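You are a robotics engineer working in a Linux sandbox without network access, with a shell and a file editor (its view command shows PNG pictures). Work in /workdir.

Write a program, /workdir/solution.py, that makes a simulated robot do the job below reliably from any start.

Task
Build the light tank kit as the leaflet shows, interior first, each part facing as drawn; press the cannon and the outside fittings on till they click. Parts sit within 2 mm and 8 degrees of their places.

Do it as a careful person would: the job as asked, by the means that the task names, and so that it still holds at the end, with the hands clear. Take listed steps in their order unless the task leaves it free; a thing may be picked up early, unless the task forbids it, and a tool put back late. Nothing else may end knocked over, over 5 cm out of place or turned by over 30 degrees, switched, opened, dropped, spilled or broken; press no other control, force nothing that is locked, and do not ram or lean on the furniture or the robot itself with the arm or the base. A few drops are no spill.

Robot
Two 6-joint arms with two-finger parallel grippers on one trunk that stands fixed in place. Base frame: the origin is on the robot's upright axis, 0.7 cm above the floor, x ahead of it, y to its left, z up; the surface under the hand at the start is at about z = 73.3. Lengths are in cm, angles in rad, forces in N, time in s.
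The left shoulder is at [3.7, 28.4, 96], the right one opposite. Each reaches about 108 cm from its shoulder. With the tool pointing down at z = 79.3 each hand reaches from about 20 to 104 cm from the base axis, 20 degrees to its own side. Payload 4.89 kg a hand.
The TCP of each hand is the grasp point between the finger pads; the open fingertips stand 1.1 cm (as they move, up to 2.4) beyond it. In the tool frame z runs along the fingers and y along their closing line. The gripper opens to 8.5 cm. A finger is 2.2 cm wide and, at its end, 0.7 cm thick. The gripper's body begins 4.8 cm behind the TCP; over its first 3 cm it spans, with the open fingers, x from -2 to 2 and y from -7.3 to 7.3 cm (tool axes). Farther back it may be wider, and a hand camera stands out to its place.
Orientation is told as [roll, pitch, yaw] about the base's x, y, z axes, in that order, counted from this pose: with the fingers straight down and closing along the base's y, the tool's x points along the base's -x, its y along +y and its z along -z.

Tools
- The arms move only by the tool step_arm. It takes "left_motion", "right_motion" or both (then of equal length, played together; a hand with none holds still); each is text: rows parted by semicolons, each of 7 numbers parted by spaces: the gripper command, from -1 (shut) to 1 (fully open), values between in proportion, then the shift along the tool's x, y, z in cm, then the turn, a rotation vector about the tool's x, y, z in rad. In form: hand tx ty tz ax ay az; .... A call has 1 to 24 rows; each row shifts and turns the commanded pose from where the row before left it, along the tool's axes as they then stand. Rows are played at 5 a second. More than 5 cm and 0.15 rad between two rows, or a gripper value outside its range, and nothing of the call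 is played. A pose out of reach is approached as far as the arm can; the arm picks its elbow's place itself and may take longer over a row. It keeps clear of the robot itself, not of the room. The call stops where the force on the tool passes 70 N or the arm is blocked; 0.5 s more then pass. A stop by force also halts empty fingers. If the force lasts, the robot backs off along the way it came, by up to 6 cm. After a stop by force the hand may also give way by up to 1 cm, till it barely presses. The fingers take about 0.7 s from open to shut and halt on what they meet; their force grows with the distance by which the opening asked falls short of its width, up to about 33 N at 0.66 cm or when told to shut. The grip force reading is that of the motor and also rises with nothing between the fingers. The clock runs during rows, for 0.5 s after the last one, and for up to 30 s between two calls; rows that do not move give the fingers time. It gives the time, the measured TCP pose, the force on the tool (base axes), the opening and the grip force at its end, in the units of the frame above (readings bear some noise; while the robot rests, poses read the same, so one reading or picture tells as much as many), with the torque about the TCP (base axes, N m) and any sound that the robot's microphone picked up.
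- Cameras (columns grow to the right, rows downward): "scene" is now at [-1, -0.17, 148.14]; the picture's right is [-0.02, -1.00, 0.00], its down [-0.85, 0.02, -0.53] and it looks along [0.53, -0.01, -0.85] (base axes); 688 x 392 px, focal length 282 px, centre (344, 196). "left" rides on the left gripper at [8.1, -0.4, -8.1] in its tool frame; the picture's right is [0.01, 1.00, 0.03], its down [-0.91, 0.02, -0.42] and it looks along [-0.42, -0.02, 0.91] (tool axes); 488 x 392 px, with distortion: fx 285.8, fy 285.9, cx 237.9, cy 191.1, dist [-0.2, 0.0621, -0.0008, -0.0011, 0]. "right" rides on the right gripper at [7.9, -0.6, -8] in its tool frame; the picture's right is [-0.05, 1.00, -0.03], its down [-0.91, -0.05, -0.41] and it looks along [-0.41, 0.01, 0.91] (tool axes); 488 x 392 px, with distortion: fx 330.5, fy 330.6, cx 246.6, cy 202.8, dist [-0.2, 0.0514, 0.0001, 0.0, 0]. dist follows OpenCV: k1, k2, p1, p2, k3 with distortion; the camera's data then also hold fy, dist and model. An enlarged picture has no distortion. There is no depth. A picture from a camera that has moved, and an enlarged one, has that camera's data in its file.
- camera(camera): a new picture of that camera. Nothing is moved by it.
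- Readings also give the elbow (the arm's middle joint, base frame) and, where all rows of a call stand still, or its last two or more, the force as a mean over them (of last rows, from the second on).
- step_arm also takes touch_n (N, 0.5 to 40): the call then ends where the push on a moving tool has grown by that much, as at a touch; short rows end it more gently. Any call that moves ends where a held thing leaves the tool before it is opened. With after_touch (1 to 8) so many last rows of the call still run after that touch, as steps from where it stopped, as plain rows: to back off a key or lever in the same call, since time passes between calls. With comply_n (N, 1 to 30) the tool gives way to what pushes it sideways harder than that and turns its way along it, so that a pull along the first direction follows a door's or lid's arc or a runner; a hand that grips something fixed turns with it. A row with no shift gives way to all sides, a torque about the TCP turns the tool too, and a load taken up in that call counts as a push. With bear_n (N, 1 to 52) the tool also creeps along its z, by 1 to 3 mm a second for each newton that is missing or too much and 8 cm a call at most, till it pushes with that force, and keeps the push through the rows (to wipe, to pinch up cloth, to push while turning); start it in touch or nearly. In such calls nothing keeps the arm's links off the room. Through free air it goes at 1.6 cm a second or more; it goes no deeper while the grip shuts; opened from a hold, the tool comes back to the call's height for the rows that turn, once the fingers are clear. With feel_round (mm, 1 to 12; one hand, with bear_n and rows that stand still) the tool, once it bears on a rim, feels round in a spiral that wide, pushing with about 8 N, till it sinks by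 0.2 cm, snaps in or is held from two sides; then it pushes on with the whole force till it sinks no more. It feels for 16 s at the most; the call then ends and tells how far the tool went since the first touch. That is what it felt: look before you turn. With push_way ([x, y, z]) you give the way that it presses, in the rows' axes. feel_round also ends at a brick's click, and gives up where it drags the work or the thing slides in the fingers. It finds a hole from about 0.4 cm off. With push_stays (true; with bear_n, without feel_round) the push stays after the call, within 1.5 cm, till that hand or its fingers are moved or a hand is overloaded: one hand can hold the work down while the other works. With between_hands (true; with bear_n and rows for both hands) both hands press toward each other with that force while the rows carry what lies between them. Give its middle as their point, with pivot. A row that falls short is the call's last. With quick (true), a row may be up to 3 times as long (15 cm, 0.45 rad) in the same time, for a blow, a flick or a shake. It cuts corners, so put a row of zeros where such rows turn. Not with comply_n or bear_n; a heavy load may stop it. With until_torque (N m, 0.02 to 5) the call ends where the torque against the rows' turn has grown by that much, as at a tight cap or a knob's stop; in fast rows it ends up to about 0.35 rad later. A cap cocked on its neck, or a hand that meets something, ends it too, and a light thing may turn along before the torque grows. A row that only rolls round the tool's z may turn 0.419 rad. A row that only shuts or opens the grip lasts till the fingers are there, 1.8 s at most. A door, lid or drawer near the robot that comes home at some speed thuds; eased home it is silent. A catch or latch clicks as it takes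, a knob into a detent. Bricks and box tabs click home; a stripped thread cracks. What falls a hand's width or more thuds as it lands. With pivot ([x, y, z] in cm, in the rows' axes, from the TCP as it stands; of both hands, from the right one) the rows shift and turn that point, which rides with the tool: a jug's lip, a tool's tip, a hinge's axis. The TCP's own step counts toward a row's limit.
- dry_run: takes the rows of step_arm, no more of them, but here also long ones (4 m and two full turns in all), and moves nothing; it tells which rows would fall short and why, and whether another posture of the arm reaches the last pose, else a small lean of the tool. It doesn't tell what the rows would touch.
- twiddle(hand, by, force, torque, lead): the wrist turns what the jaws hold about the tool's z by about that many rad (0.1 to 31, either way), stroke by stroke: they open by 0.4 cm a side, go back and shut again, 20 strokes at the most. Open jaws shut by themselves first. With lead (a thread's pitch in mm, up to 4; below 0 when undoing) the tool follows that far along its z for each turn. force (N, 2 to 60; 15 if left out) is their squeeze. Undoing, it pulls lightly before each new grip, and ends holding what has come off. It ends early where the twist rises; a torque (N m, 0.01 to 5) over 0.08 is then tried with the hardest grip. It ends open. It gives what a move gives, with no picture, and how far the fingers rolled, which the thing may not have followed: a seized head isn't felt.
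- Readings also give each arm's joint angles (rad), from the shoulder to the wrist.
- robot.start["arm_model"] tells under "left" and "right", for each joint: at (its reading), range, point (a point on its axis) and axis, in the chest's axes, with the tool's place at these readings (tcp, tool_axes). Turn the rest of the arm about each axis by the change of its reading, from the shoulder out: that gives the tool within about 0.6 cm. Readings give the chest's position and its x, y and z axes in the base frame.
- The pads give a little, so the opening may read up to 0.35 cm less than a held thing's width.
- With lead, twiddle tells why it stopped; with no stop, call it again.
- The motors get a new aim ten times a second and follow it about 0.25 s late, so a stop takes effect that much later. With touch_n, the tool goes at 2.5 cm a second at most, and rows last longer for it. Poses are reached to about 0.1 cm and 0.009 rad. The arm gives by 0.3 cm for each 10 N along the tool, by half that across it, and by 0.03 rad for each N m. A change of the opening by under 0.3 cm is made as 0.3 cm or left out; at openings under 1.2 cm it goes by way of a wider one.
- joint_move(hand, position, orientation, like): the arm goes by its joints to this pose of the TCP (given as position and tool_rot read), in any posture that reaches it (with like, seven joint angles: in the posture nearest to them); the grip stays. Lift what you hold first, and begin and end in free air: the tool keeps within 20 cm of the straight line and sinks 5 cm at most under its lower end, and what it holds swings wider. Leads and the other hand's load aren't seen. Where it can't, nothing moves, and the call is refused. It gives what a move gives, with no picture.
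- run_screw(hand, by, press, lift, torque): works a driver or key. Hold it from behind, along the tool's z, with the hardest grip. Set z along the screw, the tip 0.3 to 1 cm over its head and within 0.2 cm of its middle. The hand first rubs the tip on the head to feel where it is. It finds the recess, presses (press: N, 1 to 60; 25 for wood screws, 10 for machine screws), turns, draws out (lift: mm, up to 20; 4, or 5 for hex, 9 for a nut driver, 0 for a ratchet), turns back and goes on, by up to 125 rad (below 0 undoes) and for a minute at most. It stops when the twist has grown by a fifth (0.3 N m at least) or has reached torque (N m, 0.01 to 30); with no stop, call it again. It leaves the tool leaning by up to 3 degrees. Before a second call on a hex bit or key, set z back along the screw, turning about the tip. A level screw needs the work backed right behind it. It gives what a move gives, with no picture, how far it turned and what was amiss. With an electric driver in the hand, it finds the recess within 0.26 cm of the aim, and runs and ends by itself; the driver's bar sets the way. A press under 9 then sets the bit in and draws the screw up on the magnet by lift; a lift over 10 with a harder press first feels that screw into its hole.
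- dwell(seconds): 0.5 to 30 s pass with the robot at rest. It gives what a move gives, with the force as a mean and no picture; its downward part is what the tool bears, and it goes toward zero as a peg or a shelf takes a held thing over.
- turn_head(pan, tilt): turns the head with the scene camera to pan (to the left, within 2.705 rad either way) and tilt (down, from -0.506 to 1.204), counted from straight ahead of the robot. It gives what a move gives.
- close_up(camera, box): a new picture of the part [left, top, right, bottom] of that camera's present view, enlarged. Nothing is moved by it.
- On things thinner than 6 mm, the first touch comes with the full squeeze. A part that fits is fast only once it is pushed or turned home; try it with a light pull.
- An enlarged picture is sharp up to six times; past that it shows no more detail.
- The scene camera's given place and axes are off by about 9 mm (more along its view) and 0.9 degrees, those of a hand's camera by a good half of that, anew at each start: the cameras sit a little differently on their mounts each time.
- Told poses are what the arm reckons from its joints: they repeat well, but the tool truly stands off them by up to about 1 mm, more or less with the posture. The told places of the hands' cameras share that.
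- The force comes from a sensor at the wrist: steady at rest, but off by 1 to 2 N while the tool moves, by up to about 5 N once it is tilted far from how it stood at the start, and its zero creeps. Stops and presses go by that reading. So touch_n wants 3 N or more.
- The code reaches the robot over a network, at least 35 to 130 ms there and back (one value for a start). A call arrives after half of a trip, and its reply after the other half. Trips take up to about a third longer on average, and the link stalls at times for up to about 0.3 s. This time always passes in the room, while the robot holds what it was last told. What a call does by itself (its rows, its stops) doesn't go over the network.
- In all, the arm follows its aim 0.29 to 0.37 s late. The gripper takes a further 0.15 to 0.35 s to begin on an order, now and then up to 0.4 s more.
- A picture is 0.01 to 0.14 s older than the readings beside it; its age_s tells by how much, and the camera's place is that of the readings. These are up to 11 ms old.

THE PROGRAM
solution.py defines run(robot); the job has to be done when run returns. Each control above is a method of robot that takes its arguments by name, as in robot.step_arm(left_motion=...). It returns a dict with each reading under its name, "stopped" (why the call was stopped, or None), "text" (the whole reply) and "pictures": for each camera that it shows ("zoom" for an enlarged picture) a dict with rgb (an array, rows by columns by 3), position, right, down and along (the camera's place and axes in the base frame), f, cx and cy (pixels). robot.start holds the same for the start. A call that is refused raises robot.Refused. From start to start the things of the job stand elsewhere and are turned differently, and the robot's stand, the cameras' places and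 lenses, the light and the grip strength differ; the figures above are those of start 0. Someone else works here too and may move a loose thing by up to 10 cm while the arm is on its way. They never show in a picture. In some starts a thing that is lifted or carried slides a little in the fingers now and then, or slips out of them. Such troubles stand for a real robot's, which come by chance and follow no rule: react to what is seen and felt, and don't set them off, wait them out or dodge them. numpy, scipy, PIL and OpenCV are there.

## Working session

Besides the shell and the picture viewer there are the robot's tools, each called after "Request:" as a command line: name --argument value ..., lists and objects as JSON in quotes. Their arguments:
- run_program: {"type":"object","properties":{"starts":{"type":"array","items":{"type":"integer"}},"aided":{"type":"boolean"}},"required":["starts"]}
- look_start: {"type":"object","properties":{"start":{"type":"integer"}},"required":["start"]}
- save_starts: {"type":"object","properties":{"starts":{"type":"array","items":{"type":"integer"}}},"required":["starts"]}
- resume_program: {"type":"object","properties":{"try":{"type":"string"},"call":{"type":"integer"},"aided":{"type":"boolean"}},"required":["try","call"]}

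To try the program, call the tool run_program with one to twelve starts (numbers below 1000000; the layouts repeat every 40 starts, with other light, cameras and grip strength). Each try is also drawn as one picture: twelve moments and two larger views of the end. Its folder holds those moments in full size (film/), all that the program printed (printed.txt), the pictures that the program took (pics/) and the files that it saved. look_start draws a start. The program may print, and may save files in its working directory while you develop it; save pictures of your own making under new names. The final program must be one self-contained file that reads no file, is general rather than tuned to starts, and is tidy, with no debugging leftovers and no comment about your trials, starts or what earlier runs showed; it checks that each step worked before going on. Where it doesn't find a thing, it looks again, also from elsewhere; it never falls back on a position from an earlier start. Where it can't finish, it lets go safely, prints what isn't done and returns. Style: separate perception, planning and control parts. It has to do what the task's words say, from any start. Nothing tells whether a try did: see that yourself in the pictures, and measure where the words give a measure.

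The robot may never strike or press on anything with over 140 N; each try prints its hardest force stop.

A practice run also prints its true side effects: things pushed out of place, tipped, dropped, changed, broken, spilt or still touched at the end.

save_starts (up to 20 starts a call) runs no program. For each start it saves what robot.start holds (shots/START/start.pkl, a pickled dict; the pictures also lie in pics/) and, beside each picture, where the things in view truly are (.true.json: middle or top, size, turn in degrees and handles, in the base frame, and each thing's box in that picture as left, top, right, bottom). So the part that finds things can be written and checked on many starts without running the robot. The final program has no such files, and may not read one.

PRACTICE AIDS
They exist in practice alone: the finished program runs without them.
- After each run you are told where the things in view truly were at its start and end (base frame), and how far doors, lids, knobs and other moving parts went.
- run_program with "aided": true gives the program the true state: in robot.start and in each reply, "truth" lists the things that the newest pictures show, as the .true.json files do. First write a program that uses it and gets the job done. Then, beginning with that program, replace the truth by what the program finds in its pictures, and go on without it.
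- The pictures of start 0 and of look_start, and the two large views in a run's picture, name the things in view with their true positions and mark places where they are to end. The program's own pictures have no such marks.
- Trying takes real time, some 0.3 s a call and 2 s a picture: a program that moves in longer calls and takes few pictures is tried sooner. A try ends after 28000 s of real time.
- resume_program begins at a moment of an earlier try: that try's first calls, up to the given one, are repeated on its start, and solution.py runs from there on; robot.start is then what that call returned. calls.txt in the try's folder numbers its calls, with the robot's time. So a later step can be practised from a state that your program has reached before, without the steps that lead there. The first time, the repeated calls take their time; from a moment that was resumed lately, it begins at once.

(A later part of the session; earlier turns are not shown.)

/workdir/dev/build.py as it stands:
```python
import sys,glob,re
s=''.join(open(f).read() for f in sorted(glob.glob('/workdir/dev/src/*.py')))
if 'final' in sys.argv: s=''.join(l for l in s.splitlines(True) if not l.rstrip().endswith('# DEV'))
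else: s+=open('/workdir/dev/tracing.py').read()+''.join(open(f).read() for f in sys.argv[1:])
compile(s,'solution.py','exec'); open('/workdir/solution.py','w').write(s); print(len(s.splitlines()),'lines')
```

```bash
cd /workdir/dev; cat src/a_geometry.py src/b_solids.py src/c_shapes.py src/d_kit.py
```

```text
"""Builds the light tank kit with two arms.

Sections: geometry, shapes, perception, planning, control and the job itself.
Lengths are in cm and angles in rad; a pose is a 4 x 4 matrix in the base frame.
"""
import heapq
import itertools
from collections import namedtuple
from contextlib import suppress
from dataclasses import dataclass, field
from functools import cached_property, lru_cache

import cv2
import numpy as np
from scipy.optimize import least_squares
from scipy.spatial import ConvexHull
from scipy.spatial.transform import Rotation

# ======================================================================================
# Geometry
# ======================================================================================

X, Y, Z = np.eye(3)


def unit(v):
    v = np.asarray(v, float)
    return v / np.maximum(np.linalg.norm(v, axis=-1, keepdims=True), 1e-12)


def turn(vector):
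    """The rotation matrix of a rotation vector."""
    return cv2.Rodrigues(np.asarray(vector, float))[0]


def turn_vector(rotation):
    return Rotation.from_matrix(rotation[:3, :3]).as_rotvec()


def turn_between(a, b):
    """The rotation vector of the shortest turn that takes direction a to direction b."""
    axis = np.cross(a, b)
    angle = np.arctan2(np.linalg.norm(axis), np.dot(a, b))
    if angle > np.pi - 1e-6:
        axis = np.cross(a, X if abs(a[0]) < 0.7 else Y)
    return unit(axis) * angle


def pose(rotation=None, place=(0, 0, 0)):
    result = np.eye(4)
    if rotation is not None:
        result[:3, :3] = rotation
    result[:3, 3] = place
    return result


def shift(vector):
    return pose(None, vector)


def inverse(frame):
    return pose(frame[:3, :3].T, -frame[:3, :3].T @ frame[:3, 3])


def apply(frame, points):
    return np.asarray(points) @ frame[:3, :3].T + frame[:3, 3]


def turned_about(point, vector):
    """The motion that turns by a rotation vector about a point."""
    rotation = turn(vector)
    return pose(rotation, point - rotation @ point)


def heading(direction):
    return np.arctan2(direction[1], direction[0])


def wrap(angle):
    return (angle + np.pi) % (2 * np.pi) - np.pi


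def beads(a, b, spacing):
    """Evenly spread points from a to b, no farther apart than the spacing."""
    return np.linspace(a, b, int(np.linalg.norm(np.subtract(b, a)) / spacing) + 2)


def grid(xs, ys):
    """All pairs of two ranges, as a (len(xs), len(ys), 2) array."""
    return np.stack(np.meshgrid(xs, ys, indexing='ij'), -1)


class Solid:
    """A convex piece in one paint: the hull of some points. Smooth ones show only sharp creases."""

    def __init__(self, paint, points, smooth=False):
        self.paint, self.smooth = paint, smooth
        self.points = np.asarray(points, float)

    def moved(self, frame):
        return Solid(self.paint, apply(frame, self.points), self.smooth)

    def at(self, x=0.0, y=0.0, z=0.0):
        return self.moved(shift([x, y, z]))

    def facets(self):
        """Face planes, and edges as (point, point, face, face)."""
        hull = ConvexHull(self.points)
        same = np.abs(hull.equations[:, None] - hull.equations[None]).max(2) < 1e-5
        firsts, face = np.unique(same.argmax(1), return_inverse=True)
        edges = [(corners[k - 1], corners[k - 2], face[i], face[j])
                 for i, corners in enumerate(hull.simplices)
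                 for k, j in enumerate(hull.neighbors[i]) if face[i] < face[j]]
        return hull.equations[firsts], np.array(edges)


class Shape:
    """A rigid thing made of convex solids."""

    CREASE, SHARP_CREASE = np.cos(np.radians([25, 62]))

    def __init__(self, solids):
        self.solids, self.paints = solids, [solid.paint for solid in solids]
        self.planes, edges, normals, limits, count = [], [], [], [], 0
        for solid in solids:
            planes, solid_edges = solid.facets()
            self.planes.append(planes)
            edges.append(solid_edges[:, :2] + count)
            normals.append(planes[solid_edges[:, 2:], :3])
            limits += [self.SHARP_CREASE if solid.smooth else self.CREASE] * len(solid_edges)
            count += len(solid.points)
        self.points = np.vstack([solid.points for solid in solids])
        self.edges = np.vstack(edges)
        self.edge_normals = np.vstack(normals)
        self.creased = (self.edge_normals[:, 0] * self.edge_normals[:, 1]).sum(1) < limits
        self.bounds = np.array([[solid.points.min(0), solid.points.max(0)] for solid in solids])
        self.low, self.high = self.points.min(0), self.points.max(0)
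        self.middle = (self.low + self.high) / 2
        self.radius = np.linalg.norm(self.high - self.low) / 2

    def scaled(self, factor):
        return Shape([Solid(s.paint, s.points * factor, s.smooth) for s in self.solids])

    @cached_property
    def skeleton(self):
        """Points along its edges, a few millimetres apart."""
        points = np.vstack([beads(a, b, 0.3) for a, b in self.points[self.edges]])
        return points[np.unique(np.round(points / 0.4), axis=0, return_index=True)[1]]

    @cached_property
    def centre_of_mass(self):
        volumes = [ConvexHull(solid.points).volume for solid in self.solids]
        return np.average(self.bounds.mean(1), axis=0, weights=volumes)

    def cast(self, eye, rays):
        """For unit rays from the eye: distance to the first hit, its solid (or -1) and normal."""
        distance = np.full(len(rays), np.inf)
        solid = np.full(len(rays), -1)
        normal = np.zeros((len(rays), 3))
        middles = self.bounds.mean(1) - eye
        radii = np.linalg.norm(self.bounds[:, 1] - self.bounds[:, 0], axis=1) / 2
        near = (middles @ rays.T) ** 2 > ((middles ** 2).sum(1) - radii ** 2)[:, None]
        for index in np.flatnonzero(near.any(1)):
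            planes, which = self.planes[index], np.flatnonzero(near[index])
            slope = planes[:, :3] @ rays[which].T + 1e-12
            along = -(planes[:, :3] @ eye + planes[:, 3])[:, None] / slope
            entries = np.where(slope < 0, along, -np.inf)
            enter = entries.max(0)
            leave = np.where(slope > 0, along, np.inf).min(0)
            hit = (enter < leave) & (enter > 0) & (enter < distance[which])
            which = which[hit]
            distance[which], solid[which] = enter[hit], index
            normal[which] = planes[entries[:, hit].argmax(0), :3]
        return distance, solid, normal

    def distance(self, points, limit):
        """How far the points are from the shape at least, up to a limit; below 0 inside it."""
        result = np.full(len(points), float(limit))
        near = (points.max(0) > self.bounds[:, 0] - limit) & (points.min(0) < self.bounds[:, 1] + limit)
        for index in np.flatnonzero(near.all(1)):
            from_box = np.linalg.norm(points - np.clip(points, *self.bounds[index]), axis=1)
            planes, which = self.planes[index], from_box < limit
            outside = (points[which] @ planes[:, :3].T + planes[:, 3]).max(1)
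            outside = np.where(outside > 0, np.maximum(outside, from_box[which]), outside)
            result[which] = np.minimum(result[which], outside)
        return result

    def outline(self, eye, spacing, aside, wanted=None):
        """Points on the edges that show from the eye, their directions and how plainly they show.

        An edge shows if the surfaces a little aside of it differ in paint, slope or depth;
        crowded edges count for less.
        """
        start, end = self.points[self.edges[:, 0]], self.points[self.edges[:, 1]]
        facing = np.einsum('efk,ek->ef', self.edge_normals, eye - start) > 0
        shown = np.flatnonzero((facing[:, 0] != facing[:, 1]) | (self.creased & facing.all(1)))
        start, span = start[shown], (end - start)[shown]
        length = np.linalg.norm(np.cross(span, unit(start - eye)), axis=1)
        ends = np.cumsum(length)
        stops = np.arange(spacing / 2, ends[-1], spacing)
        edge = np.searchsorted(ends, stops)
        share = 1 - (ends[edge] - stops) / length[edge]
        points, tangents = start[edge] + share[:, None] * span[edge], unit(span[edge])
        if wanted:
            chosen = wanted(points)
            points, tangents = points[chosen], tangents[chosen]
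        across = unit(np.cross(tangents, points - eye)) * aside
        rays = unit(np.vstack([points, points + across, points - across]) - eye)
        depth, solid, normal = (a.reshape(3, len(points), *a.shape[1:]) for a in self.cast(eye, rays))
        depth = np.minimum(depth, 1e4)
        paint = np.array([self.paints.index(p) for p in self.paints] + [-1])[solid]
        plain = np.select([paint[1] != paint[2], (normal[1] * normal[2]).sum(1) < self.CREASE,
                           np.abs(depth[1] - depth[2]) > 0.3 + 8 * aside], [1.0, 0.6, 0.3], 0.0)
        keep = (plain > 0) & (depth[0] > np.linalg.norm(points - eye, axis=1) - 0.03)
        keep &= solid[1:].max(0) >= 0
        _, cell, crowd = np.unique(np.floor(points[keep]) @ [1, 100, 10000], return_inverse=True, return_counts=True)
        return points[keep], tangents[keep], plain[keep] / np.maximum(crowd[cell] * min(spacing, 1) / 2, 1)


@dataclass(eq=False)
class Body:
    """A shape at a pose."""
    shape: Shape
    pose: np.ndarray

    @cached_property
    def middle(self):
        return apply(self.pose, self.shape.middle)

    @cached_property
    def points(self):
        return apply(self.pose, self.shape.points)

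    def moved(self, motion):
        return Body(self.shape, motion @ self.pose)

    def cast(self, eye, rays):
        return self.shape.cast(apply(inverse(self.pose), eye), rays @ self.pose[:3, :3])

    def hides(self, eye, points):
        """Which of the points it hides from the eye."""
        reach = np.linalg.norm(points - eye, axis=1)
        return self.cast(eye, unit(points - eye))[0] < reach - 0.05

    def distance(self, points, limit):
        return self.shape.distance(apply(inverse(self.pose), points), limit)

    def is_near(self, points, limit):
        """Whether each point lies within a limit of the body's bounding box."""
        local = (points - self.pose[:3, 3]) @ self.pose[:3, :3]
        return ((local > self.shape.low - limit) & (local < self.shape.high + limit)).all(-1)


# ======================================================================================
# Shapes: the kit at its nominal size (x forward, z up, a part's foot at z = 0)
# ======================================================================================

SIDES = (-1, 1)


def block(paint, x, y, z):
    """A box; each extent is a (low, high) pair or a half width."""
    spans = [(-e, e) if np.isscalar(e) else e for e in (x, y, z)]
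    return Solid(paint, list(itertools.product(*spans)))


def cushion(paint, x, y, z, radius):
    """A box with rounded edges."""
    corners = block(paint, x, y, z).points
    outward = np.sign(corners - corners.mean(0))
    octant = unit([d for d in itertools.product(range(4), repeat=3) if sum(d) == 3])
    return Solid(paint, (corners[:, None] + radius * outward[:, None] * (octant - 1)).reshape(-1, 3), True)


def lathe(paint, profile, axis=Z, facets=24):
    """A body of revolution from (radius, place along the axis) pairs."""
    angles = np.arange(facets) * 2 * np.pi / facets
    points = [(r * np.cos(a), r * np.sin(a), h) for r, h in profile for a in angles]
    return Solid(paint, points, True).moved(pose(turn(turn_between(Z, axis))))


def rod(paint, radius, low, high, axis=Z, facets=24):
    return lathe(paint, [(radius, low), (radius, high)], axis, facets)


def wedge(paint, section, y):
    """A section in x and z, drawn out along y."""
    return Solid(paint, [(a, b, c) for a, c in section for b in ((-y, y) if np.isscalar(y) else y)])


def peg(x, y, z, paint='green'):
    return lathe(paint, [(0.25, 0), (0.25, 0.38), (0.1, 0.6)], facets=12).at(x, y, z)


def hull_solids():
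    top, floor = 4.4, 1.69
    solids = [block('primer', 10.55, 3.54, (1.0, floor)),
              wedge('green', [(11.2, 1.0), (11.2, top), (12.38, 3.03)], 4.61)]
    for side in SIDES:
        solids += [block('green', (side * 10.55, side * 11.2), 4.61, (1.0, top)),
                   block('green', 10.55, (side * 3.54, side * 4.61), (1.0, top)),
                   block('lining', (side * 10.55, side * (10.55 - 0.005)), 3.54, (floor, top)),
                   block('lining', 10.55, (side * 3.54, side * (3.54 - 0.005)), (floor, top)),
                   block('green', 11.79, (side * 4.61, side * 6.8), (4.05, top)),
                   wedge('track', [(-8.8, 0), (8.8, 0), (11.6, 2.2), (11.4, 3.6), (-11.4, 3.6), (-11.6, 2.2)],
                         (side * 4.8, side * 6.6))]
        solids += [peg(x, side * 4.1, top) for x in (-8.56, -3.21, 2.39, 8.3)]
        solids += [peg(x, side * 5.8, top) for x in (-8.91, -7.11, 1.09, 3.7)]
        solids += [peg(x, side * y, floor - 0.05, 'steel') for x, y in (
            (-9.3, 0.8), (-7.31, 1.2), (-3.71, 1.15), (1.49, 0.9), (5.49, 0.7), (8.68, 1.0))]
    return solids


def gearbox_solids():
    return [block('blue', 1.3, 1.7, (0, 2.02)), rod('blue', 1.2, -1.7, 1.7, Y).at(z=2.2),
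            *(rod('steel', 1.29, -0.08, 0.08, Y).at(y=y, z=2.2) for y in (-1.2, 0, 1.2))]


def seat_solids():
    return [block('iron', 1.2, 1.3, (0, 1.4)),
            cushion('leather', (-0.67, 1.2), 1.2, (1.4, 2.1), 0.26),
            cushion('leather', (-1.2, -0.6), 1.2, (1.4, 3.7), 0.26)]


def shell_bin_solids():
    shell = lathe('brass', [(0.33, 2.1), (0.33, 2.89), (0.05, 3.7)], facets=12)
    return [block('lining', 1.7, 1.6, (0, 2.1)),
            *(shell.at(x, y) for x in (-1.2, -0.4, 0.4, 1.2) for y in (-1.1, 0, 1.1))]


def engine_solids():
    solids = [block('grey', 2.4, 1.7, (0, 2.4)), rod('black', 0.8, 3.38, 3.8),
              rod('black', 0.51, 2.4, 3.38, facets=12)]
    for side in SIDES:
        solids.append(cushion('grey', 2.2, (side * 0.52, side * 1.68), (2.4, 3.55), 0.2))
        pipe = lathe('iron', [(0.03, 1.6), (0.13, 1.8), (0.13, 2.7), (0.03, 2.9)], facets=12)
        solids += [pipe.at(x, side * 1.78) for x in (-1.6, -0.5, 0.5, 1.6)]
    return solids


def radiator_solids():
    return [block('black', 0.7, 1.8, (0, 3.5)), rod('brass', 0.3, 3.5, 3.75),
            *(block('steel', 0.75, 0.045, (0.5, 3.1)).at(y=0.3 * k) for k in range(-5, 6))]


def fuel_cell_solids():
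    return [block('red', 0.8, 1.8, (0, 3.4)), rod('black', 0.35, 3.4, 3.7),
            *(block('steel', 0.82, 0.125, (0, 3.42)).at(y=side * 1.1) for side in SIDES)]


def rails(x):
    return [block('green', x, (side * 3.5, side * 4.7), (0, 1.2)) for side in SIDES]


def nose_deck_solids():
    plate = wedge('green', [(-2.9, 1.2), (-2.9, 1.8), (1.99, 1.8), (2.9, 1.2)], 4.7)
    lamp = lathe('glass', [(0.37, 2.9), (0.32, 3.02), (0.15, 3.12)], X, 12)
    return [plate, *rails(2.9), block('green', (2.3, 2.9), 3.5, (0, 1.2)), peg(0.5, 2.9, 1.8),
            *(lamp.at(y=side * 3.6, z=0.68) for side in SIDES),
            *(block('iron', 0.22, (-4.0, -2.08), (1.8, 1.94)).at(x=-0.07 + 0.6 * k) for k in range(4))]


def turret_deck_solids():
    return [block('green', 2.9, 4.7, (1.2, 1.8)), *rails(2.9),
            rod('steel', 2.7, 1.8, 1.81, facets=48), peg(-1.2, 0, 1.8), peg(1.4, 0, 1.8)]


def grille_deck_solids():
    solids = [block('green', 2.6, 4.7, (1.2, 1.8)), *rails(2.6)]
    for side in SIDES:
        span = (side * 0.6, side * 3.8)
        solids.append(block('black', 2.0, span, (1.8, 1.81)))
        solids += [block('green', 0.08, span, (1.8, 1.94)).at(x=0.403 * k) for k in range(-5, 6)]
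    return solids


def exhaust_deck_solids():
    plate = wedge('green', [(-2.65, 1.2), (-2.15, 1.8), (2.65, 1.8), (2.65, 1.2)], 4.7)
    spoke = block('steel', 1.7, 0.075, (1.8, 1.9))
    return [plate, *rails(2.65), block('green', (-2.65, -2.05), 3.5, (0, 1.2)),
            rod('black', 1.7, 1.8, 1.81, facets=36).at(x=0.25),
            *(spoke.moved(pose(turn(Z * k * np.pi / 6), (0.25, 0, 0))) for k in range(6)),
            *(rod('rust', 0.45, -1.45, 1.75, X).at(y=side * 3.2, z=2.1) for side in SIDES)]


def turret_solids():
    corners = [(x, side * y) for side in SIDES
               for x, y in ((-3.26, 1.78), (-2.3, 2.76), (1.51, 2.76), (2.79, 1.59))]
    return [Solid('green', [(x, y, z) for x, y in corners for z in (0.72, 2.67)]),
            block('green', 2.3, 1.8, (0, 0.72)), block('green', (2.0, 5.19), 1.4, (0.03, 0.6)),
            peg(-1.2, 0.91, 2.7), peg(0.6, -1.69, 2.7), peg(1.7, -1.69, 2.7),
            *(peg(4.0, side * 0.65, 0.6) for side in SIDES)]


def cannon_solids():
    barrel = [rod('tan', 0.45, 1.15, 1.85, X), rod('green', 0.26, 1.85, 7.85, X),
              rod('iron', 0.31, 7.85, 8.45, X)]
    return [block('tan', 1.15, 1.3, (0, 1.8)), *(piece.at(z=1.12) for piece in barrel)]


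def cupola_solids():
    window = block('black', (1.3, 1.41), 0.24, (0.55, 0.86))
    return [lathe('green', [(1.35, 0), (1.35, 1.11), (1.05, 1.45), (0.5, 1.6)], facets=32),
            *(window.moved(pose(turn(Z * k * np.pi / 4))) for k in range(8))]


def searchlight_solids():
    return [block('black', 1.1, 0.6, (0, 0.8)),
            lathe('black', [(0.5, -0.9), (0.7, -0.5), (0.7, 0.92)], X).at(z=1.4),
            lathe('glass', [(0.6, 0.92), (0.3, 1.04)], X).at(z=1.4)]


def hatch_solids():
    return [lathe('tan', [(1.05, 0), (1.05, 0.91), (0.8, 1.2), (0.4, 1.3)], facets=36)]


def crate_solids():
    return [block('tan', 2.23, 0.92, (0, 1.53)),
            *(block('iron', 0.16, 0.98, (0.8, 1.57)).at(x=side * 1.2) for side in SIDES)]


def drum_solids():
    return [block('iron', 1.6, 0.8, (0, 0.8)), rod('orange', 0.85, -1.8, 1.8, X).at(z=1.6)]


def leaflet_solids():
    return [wedge('paper', [(-12.6, 0), (12.6, 0), (0.1, 26.9), (-0.1, 26.9)], 21)]


# How each paint looks from above, against the kit's green, as logarithms of red over green,
# blue over green and brightness.
PAINTS = {'green': (0, 0, 0), 'black': (0.05, 0.25, -0.55), 'blue': (-0.18, 0.52, 0.03),
          'brass': (0.3, -0.5, 0), 'glass': (0.05, 0.25, 0.5), 'grey': (0.04, 0.32, 0.27),
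          'iron': (0.14, 0.26, -0.5), 'leather': (0.35, 0.16, -0.25), 'lining': (0.15, 0.23, 0.2),
          'primer': (0.51, 0.2, -0.3), 'red': (0.73, 0.19, -0.33), 'rust': (0.4, 0.08, -0.25),
          'steel': (0.07, 0.3, 0.1), 'tan': (0.2, -0.07, 0.35), 'track': (0.07, 0.15, -0.8),
          'orange': (0.49, -0.19, 0), 'paper': (0.05, 0.33, 0.9)}


@dataclass(frozen=True)
class Kind:
    """A kind of part. Its seats are places in the hull's frame, where it faces as the hull does."""
    name: str
    solids: callable
    seats: tuple
    symmetry: int = 1     # in how many turns about its upright axis it looks the same
    clicks: bool = False
    rivets: tuple = ()    # the first and last rivet's x, where only they show which way it faces


# In the leaflet's order of steps.
KINDS = (Kind('gearbox', gearbox_solids, ((8.7, 0, 1.65),), symmetry=2),
         Kind('seat', seat_solids, ((5.5, 0, 1.65),)),
         Kind('shell bin', shell_bin_solids, ((1.5, 0, 1.65),), symmetry=2),
         Kind('engine', engine_solids, ((-3.7, 0, 1.65),), symmetry=2),
         Kind('radiator', radiator_solids, ((-7.3, 0, 1.65),), symmetry=2),
         Kind('fuel cell', fuel_cell_solids, ((-9.3, 0, 1.65),), symmetry=2),
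         Kind('nose deck', nose_deck_solids, ((8.3, 0, 4.4),)),
         Kind('turret deck', turret_deck_solids, ((2.4, 0, 4.4),), rivets=(-2.1, 1.7)),
         Kind('exhaust deck', exhaust_deck_solids, ((-8.55, 0, 4.4),)),
         Kind('grille deck', grille_deck_solids, ((-3.2, 0, 4.4),), rivets=(-1.8, 1.4)),
         Kind('turret', turret_solids, ((2.5, 0, 6.2),)),
         Kind('cannon', cannon_solids, ((6.5, 0, 6.8),), clicks=True),
         Kind('searchlight', searchlight_solids, ((3.65, -1.7, 8.9),), clicks=True),
         Kind('cupola', cupola_solids, ((1.3, 0.9, 8.9),), symmetry=8, clicks=True),
         Kind('hatch', hatch_solids, ((8.8, 2.9, 6.2),), symmetry=12, clicks=True),
         Kind('crate', crate_solids, ((2.4, 5.8, 4.4), (2.4, -5.8, 4.4)), symmetry=2, clicks=True),
         Kind('drum', drum_solids, ((-8.0, 5.8, 4.4), (-8.0, -5.8, 4.4)), symmetry=2, clicks=True))


@dataclass(eq=False)
class Part:
    kind: Kind
    shape: Shape
    size: float           # over its nominal size
    seat: np.ndarray      # its pose in the hull's frame once it is built in
    body: Body = None     # where it lies loose, if that is known
    built_in: bool = False
    moves: int = 0        # how often it has been set down somewhere else
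    looks: int = 0
    mirages: list = field(default_factory=list)    # where it seemed to be, but wasn't


def kit_parts(size):
    shapes = {kind: Shape(kind.solids()).scaled(size) for kind in KINDS}
    return [Part(kind, shapes[kind], size, shift(np.multiply(seat, size))) for kind in KINDS for seat in kind.seats]


BOARD_THICKNESS = 0.87


@dataclass(eq=False)
class World:
    """What is known of the work place. The table's x points away from the robot."""
    table: Body
    board: Body
    leaflet: Body
    tank: Body            # the hull with all that is built in so far
    parts: list = field(default_factory=list)

    @property
    def level(self):
        """The height of the board's top."""
        return self.board.pose[2, 3]

    def loose(self, without=None):
        return [part.body for part in self.parts if part.body and part is not without]

    def things(self, without=None):
        return [self.tank, self.leaflet, *self.loose(without)]

    def obstacles(self, without=None):
        return [self.table, self.board, surroundings(self.table), TRUNK, *self.things(without)]

    def ground(self, points):
        """The height of the board or the table under each of the points."""
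        flat = np.column_stack([points[:, :2], np.full(len(points), self.level - 0.1)])
        return np.where(self.board.distance(flat, 0.1) < 0, self.level, self.table.pose[2, 3])

    def build_in(self, part):
        solids = self.tank.shape.solids + [solid.moved(part.seat) for solid in part.shape.solids]
        self.tank = Body(Shape(solids), self.tank.pose)
        part.body, part.built_in = None, True


@lru_cache
def surroundings(table):
    """What stands round the table: walls behind and to the right, a side table and a strip lamp."""
    (front, right, _), (back, left, _) = table.shape.low, table.shape.high
    return Body(Shape([block('grey', (back, back + 50), 200, (-80, 150)),
                       block('grey', 200, (right - 50, right), (-80, 150)),
                       block('grey', (front + 10, back), (left + 1, left + 80), (-80, 20)),
                       block('grey', (front + 15, back), (right, left), (72, 150))]), table.pose)


def resting_turns(shape, symmetry):
    """The rotations in which a shape is likely to lie, upright first."""
    faces = ConvexHull(shape.points - shape.centre_of_mass).equations
    downs = (Y, Z) if symmetry > 2 else (Y, X, Z) if symmetry == 2 else (Y, -Y, X, -X, Z)
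    result = [np.eye(3)]
    for down in downs:
        near = faces[faces[:, :3] @ down > 0.9]
        if len(near) and -near[:, 3].max() < 1.35 * shape.centre_of_mass[2] + 0.3:
            result.append(turn(turn_between(near[near[:, 3].argmax(), :3], -Z)))
    return result
```

```bash
cd /workdir/dev; cat src/e_robot.py src/f_fitting.py; python build.py
```

```text
# ======================================================================================
# Shapes: the robot
# ======================================================================================

OUTWARD = {'left': 1, 'right': -1}
DOWN = np.diag([-1.0, 1.0, -1.0])    # the tool's axes when its fingers point straight down
WIDEST = 8.5
UPPER_ARM, FOREARM, WRIST_OFFSET, WRIST_LINK, TOOL_LENGTH = 42.5, 39.2, 13.4, 10.0, 24.2
CAMERA_PLACE, CAMERA_END, CAMERA_RADIUS = np.array([8.0, -0.5, -8.0]), np.array([8.5, 0, -9.3]), 2.4
TRUNK = Body(Shape([block('black', (-20, 16), 53, (0, 81))]), np.eye(4))

Posture = namedtuple('Posture', 'azimuth stretch roll limbs')


def posture(side, tool, strict=True):
    """How the arm stands for a tool pose; if it can't, None or else the nearest that it can.

    Stretch is the cosine of the elbow's angle; limbs are (end, end, radius), the upper arm first.
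    """
    base = np.array([6.0, 42.0 * OUTWARD[side], 96.0])
    along = tool[:3, 2]
    wrist = tool[:3, 3] - TOOL_LENGTH * along
    distance = max(np.linalg.norm((wrist - base)[:2]), WRIST_OFFSET)
    azimuth = heading(wrist - base) + OUTWARD[side] * np.arcsin(WRIST_OFFSET / distance)
    ahead, left = turn(Z * azimuth).T[:2]
    inward, link = -OUTWARD[side] * left, unit(np.cross(along, left))
    hinge = wrist - WRIST_LINK * link
    forward, upward = (hinge - base) @ ahead, hinge[2] - base[2]
    stretch = (forward ** 2 + upward ** 2 - UPPER_ARM ** 2 - FOREARM ** 2) / (2 * UPPER_ARM * FOREARM)
    roll = np.arctan2(np.cross(link, tool[:3, 0]) @ along, -link @ tool[:3, 0])
    if strict and not (distance > WRIST_OFFSET + 2 and -0.94 < stretch < 0.98 and abs(roll) < 2.98):
        return None
    stretch = np.clip(stretch, -1, 1)
    rise = np.arctan2(upward, forward) + np.arctan2(np.sqrt(1 - stretch ** 2), UPPER_ARM / FOREARM + stretch)
    elbow = base + UPPER_ARM * (np.cos(rise) * ahead + np.sin(rise) * Z)
    limbs = [(base + 13.8 * inward, elbow + 13.8 * inward, 5.5),
             (elbow + 2 * inward, elbow + 14 * inward, 5.5),
             (elbow + 0.7 * inward, hinge - 12.7 * inward, 4.0),
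             (hinge - 14.7 * inward, hinge, 4.0),
             (hinge - link, wrist + link, 4.0),
             (wrist - 2 * along, wrist + 12.5 * along, 4.3),
             (*apply(tool, [(3, 0, -13), CAMERA_END]), CAMERA_RADIUS)]
    return Posture(azimuth, stretch, roll, limbs)


def fingertip(opening):
    """How far the fingertips stand beyond the TCP."""
    return np.sqrt(5.75 ** 2 - (opening / 2 - 0.55) ** 2) - 3.3


def finger_pieces(opening):
    """A finger's pad and links, each as a half width and an outline in the tool's y and z."""
    y, z = opening / 2, fingertip(opening)
    crank = (5.6 + 0.14 * opening, -6.6 - 0.28 * opening)
    return [(1.1, [(y, z), (y + 0.72, z), (y + 0.72, z - 3.75), (y, z - 3.75)]),
            (0.75, [(y + 0.7, z - 0.5), (y + 1.35, z - 0.9), (y + 3.05, z - 4.9), (y + 0.1, z - 4.9)]),
            (1.95, [(y + 0.1, z - 4.3), (y + 0.75, z - 3.75), (y + 1.4, z - 4.3), (2.0, -7.9), (0.6, -7.9)]),
            (1.4, [(y + 1.5, z - 4.6), (y + 3.05, z - 4.9), crank, (3.0, -8.9)])]


@lru_cache
def gripper_shape(opening):
    return Shape([Solid('black', [(x, side * y, z) for y, z in outline for x in (-half, half)])
                  for half, outline in finger_pieces(opening) for side in SIDES])


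@lru_cache
def gripper_points(*openings):
    """Points all over the fingers at each of the openings, and on the palm."""
    points = [(x, y, -6.0) for x in (-2, 0, 2) for y in (-2, 0, 2)]
    for half, outline in itertools.chain(*map(finger_pieces, openings)):
        fine = half < 1.2
        for a, b in zip(outline, outline[1:] + outline[:1]):
            points += [(x, side * y, z) for y, z in beads(a, b, 0.5 if fine else 1.5)[1:]
                       for x in beads(-half, half, 0.8 if fine else 2) for side in SIDES]
    return np.array(points)


def arm_bodies(side, tool, opening):
    """The arm and its gripper, as things that hide or hinder."""
    stance = posture(side, tool)
    limbs = [rod('grey', radius + 0.5, -radius, np.linalg.norm(b - a) + radius, unit(b - a), 8).at(*a)
             for a, b, radius in (stance.limbs if stance else [])]
    return [Body(gripper_shape(round(opening, 1)), tool)] + ([Body(Shape(limbs), np.eye(4))] if limbs else [])


# ======================================================================================
# Perception: fitting shapes to the edges in pictures
# ======================================================================================

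def camera_frame(picture):
    """The camera pose that a picture's data tell."""
    u, _, vt = np.linalg.svd(np.column_stack([picture['right'], picture['down'], picture['along']]))
    return pose(u @ vt, picture['position'])


class View:
    """A picture without distortion and the pose of its camera.

    Blockers are bodies of the robot that may stand in the picture; green is the tint that the
    kit's green has for this camera, if known.
    """

    def __init__(self, picture, mount_error=None, blockers=(), green=None):
        self.told = camera_frame(picture)
        self.frame = self.told if mount_error is None else self.told @ mount_error
        self.focal = picture['f']
        self.centre = np.array([picture['cx'], picture['cy']]) - 0.5
        self.rgb = np.asarray(picture['rgb'], np.float32)
        self.size = np.array(self.rgb.shape[1::-1])
        self.tones = cv2.GaussianBlur(self.rgb, (0, 0), 0.9)
        self.grain = max(np.median(np.linalg.norm(np.diff(self.tones[::4], axis=1), axis=2)), 0.5)
        self.blockers, self.green = list(blockers), green

    @property
    def eye(self):
        return self.frame[:3, 3]

    def project(self, points):
        local = apply(inverse(self.frame), points)
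        return local[..., :2] / np.maximum(local[..., 2:], 1e-3) * self.focal + self.centre

    def rays(self, pixels):
        flat = (np.asarray(pixels, float) - self.centre) / self.focal
        return unit(np.concatenate([flat, np.ones_like(flat[..., :1])], -1)) @ self.frame[:3, :3].T

    def on_level(self, pixels, level):
        """Where the pixels' rays meet a level plane."""
        rays = self.rays(pixels)
        return self.eye + rays * (level - self.eye[2]) / np.minimum(rays[..., 2:], -1e-3)

    def shows(self, pixels, margin=2):
        return ((pixels >= margin) & (pixels <= self.size - 1 - margin)).all(-1)

    def pixels_per_cm(self, point):
        return self.focal / max(apply(inverse(self.frame), point)[2], 1.0)

    def hidden(self, points, others):
        result = np.zeros(len(points), bool)
        for other in (*others, *self.blockers):
            result |= other.hides(self.eye, points)
        return result


def sample(image, pixels):
    """The image's values at a (rows, columns, 2) array of places."""
    return cv2.remap(image, pixels.astype(np.float32), None, cv2.INTER_LINEAR,
                     borderMode=cv2.BORDER_REPLICATE)


class EdgeMatch:
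    """The picture's edges that run beside a body's edges, within some reach (cm).

    For each of the body's edge points it holds a few offsets (pixels) with their strengths,
    and the gradient of the offset by the point's place.
    """

    CHOICES = 5

    def __init__(self, body, view, reach, others=(), gap=6):
        self.scale = view.pixels_per_cm(body.middle)
        eye = apply(inverse(body.pose), view.eye)
        points, tangents, plain = body.shape.outline(
            eye, gap / self.scale, 1.5 / self.scale, lambda p: view.shows(view.project(apply(body.pose, p)), 4))
        points, tangents = apply(body.pose, points), tangents @ body.pose[:3, :3].T
        keep = ~view.hidden(points, others)
        self.points, self.plain = points[keep], plain[keep]
        self.pixels = view.project(self.points)
        along = unit(view.project(self.points + 0.01 * tangents[keep]) - self.pixels)
        self.normals = along[:, ::-1] * [1, -1]
        local = apply(inverse(view.frame), self.points)
        depthwise = -(self.normals * local[:, :2]).sum(1) / local[:, 2]
        self.gradients = (np.column_stack([self.normals, depthwise]) * view.focal
                          / local[:, 2:]) @ view.frame[:3, :3].T
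        self.reach = max(reach * self.scale, 3.0)
        self.offsets = self.strengths = np.zeros((0, self.CHOICES))
        if len(self.points):
            self._scan(view, along)

    def _scan(self, view, along):
        steps = np.arange(-np.ceil(self.reach) - 2, np.ceil(self.reach) + 3)
        line = self.pixels[:, None] + steps[:, None] * self.normals[:, None]
        before, middle, after = (sample(view.tones, line + k * along[:, None]) for k in (-2, 0, 2))
        mean = (before + middle + after) / 3
        rise = np.linalg.norm(mean[:, 2:] - mean[:, :-2], axis=2) / 2
        drift = np.linalg.norm(after - before, axis=2)[:, 2:-2] / 4
        left, peak, right = rise[:, :-2], rise[:, 1:-1], rise[:, 2:]
        clear = np.maximum(peak - 1.5 * drift - view.grain, 0)
        strength = clear / (clear + 2 * view.grain) * ((peak > left) & (peak >= right))
        offset = steps[2:-2] + 0.5 * (right - left) / np.maximum(2 * peak - left - right, 1e-6)
        best = np.argsort(-strength * (2 * self.reach - np.abs(steps[2:-2])), axis=1)[:, :self.CHOICES]
        self.strengths = np.take_along_axis(strength, best, 1)
        self.offsets = np.take_along_axis(np.where(strength > 0, offset, 0), best, 1)

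    def motion_slopes(self, pivot):
        """How the edge points move across their edges as the body turns about a pivot and shifts."""
        return np.hstack([np.cross(self.points - pivot, self.gradients), self.gradients])

    def found(self, within=0.025):
        """For each edge point, how surely the picture has an edge there (0 to 1)."""
        width = max(within * self.scale, 1.0)
        near = np.exp(-0.5 * (self.offsets / width) ** 2)
        return (np.minimum(self.strengths * 2.5, 1) * near).max(1, initial=0)


def solve_edges(matches, slopes, stiffness, rest):
    """The step of the parameters that lays the edges on the picture's, and its information matrix.

    Each point is drawn to the nearby edges through a window that narrows; springs of the
    given stiffness draw the step toward rest.
    """
    slopes = np.vstack(slopes)
    offsets = np.vstack([m.offsets for m in matches])
    strengths = np.vstack([m.strengths for m in matches])
    plain = np.concatenate([m.plain for m in matches])
    reach = np.concatenate([np.full(len(m.plain), m.reach) for m in matches])
    step = np.zeros(slopes.shape[1])
    for share in (0.5, 0.5, 0.4, 0.3, 0.25, 0.2, 0.2):
        window = np.maximum(share * reach, 0.9)
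        weights = strengths * np.exp(-0.5 * ((offsets - (slopes @ step)[:, None]) / window[:, None]) ** 2)
        total = weights.sum(1) + 1e-9
        aims = (weights * offsets).sum(1) / total
        weighted = slopes.T * (plain * total / (total + 0.15) / window ** 2)
        information = weighted @ slopes + stiffness
        step = np.linalg.solve(information, weighted @ aims + stiffness @ rest)
    return step, information


FREE = np.array([0.2, 0.2, 0.3, 1.0, 1.0, 0.5])
LEVEL = np.array([0.001, 0.001, 0.3, 1.0, 1.0, 0.5])
RESTING = np.array([0.02, 0.02, 0.3, 1.0, 1.0, 0.01])
LEANING = np.array([0.2, 0.2, 0.3, 1.0, 1.0, 0.01])
STANDING = np.array([0.002, 0.002, 0.03, 0.1, 0.1, 0.002])
LOOSE = np.array([0.01, 0.01, 0.3, 5.0, 5.0, 5.0])
HELD = np.array([0.002, 0.002, 0.01, 0.1, 0.1, 0.002])
SLIDING = np.array([0.002, 0.2, 0.01, 0.5, 0.1, 0.5])
FLAT = np.array([0.001, 0.001, 0.3, 3.0, 3.0, 0.01])


def fit(body, views, others=(), reaches=(0.5, 0.25, 0.1, 0.05), slack=FREE, gap=6, axes=np.eye(3)):
    """The body moved onto its edges in the views; slack tells how freely it turns and shifts on the axes."""
    axes = np.kron(np.eye(2), axes)
    first, stiffness = body, axes @ np.diag(1 / np.square(slack)) @ axes.T
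    for reach in reaches:
        matches = [EdgeMatch(body, view, reach, others, gap) for view in views]
        pivot = body.middle
        rest = np.r_[turn_vector(first.pose @ inverse(body.pose)), first.middle - pivot]
        step, _ = solve_edges(matches, [m.motion_slopes(pivot) for m in matches], stiffness, rest)
        body = body.moved(shift(step[3:]) @ turned_about(pivot, step[:3]))
    return body


def edge_share(body, views, others=(), gap=6):
    """The share of the body's visible edges that the views show."""
    matches = [EdgeMatch(body, view, 0.06, others, gap) for view in views]
    return sum(m.found() @ m.plain for m in matches) / (sum(m.plain.sum() for m in matches) + 3)


def calibrate(sights):
    """The pose and size of a level body, and each camera's error on its mount.

    Sights are (camera, view, the body of nominal size as fitted to that view alone), the best first.
    """
    cameras = sorted({camera for camera, _, _ in sights})
    matches = [EdgeMatch(body, view, 0.06) for _, view, body in sights]
    weights = [m.found() * m.plain / m.scale * 100 / np.linalg.norm(m.found() * m.plain) for m in matches]

    def unpack(values):
        errors = {camera: pose(turn(e[:3]), e[3:]) for camera, e in zip(cameras, values[5:].reshape(-1, 6))}
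        return pose(turn(Z * values[3]), values[:3]), values[4], errors

    def misfit(values):
        frame, size, errors = unpack(values)
        terms = [(values[5:].reshape(-1, 2, 3) / [[0.012], [0.7]]).ravel()]
        for (camera, view, body), match, weight in zip(sights, matches, weights):
            view.frame = view.told @ errors[camera]
            pixels = view.project(apply(frame, size * apply(inverse(body.pose), match.points)))
            terms.append(weight * ((pixels - match.pixels) * match.normals).sum(1))
        return np.concatenate(terms)

    first = sights[0][2].pose
    return unpack(least_squares(misfit, np.r_[first[:3, 3], heading(first[:3, 0]), 1, np.zeros(6 * len(cameras))]).x)


2113 lines
```

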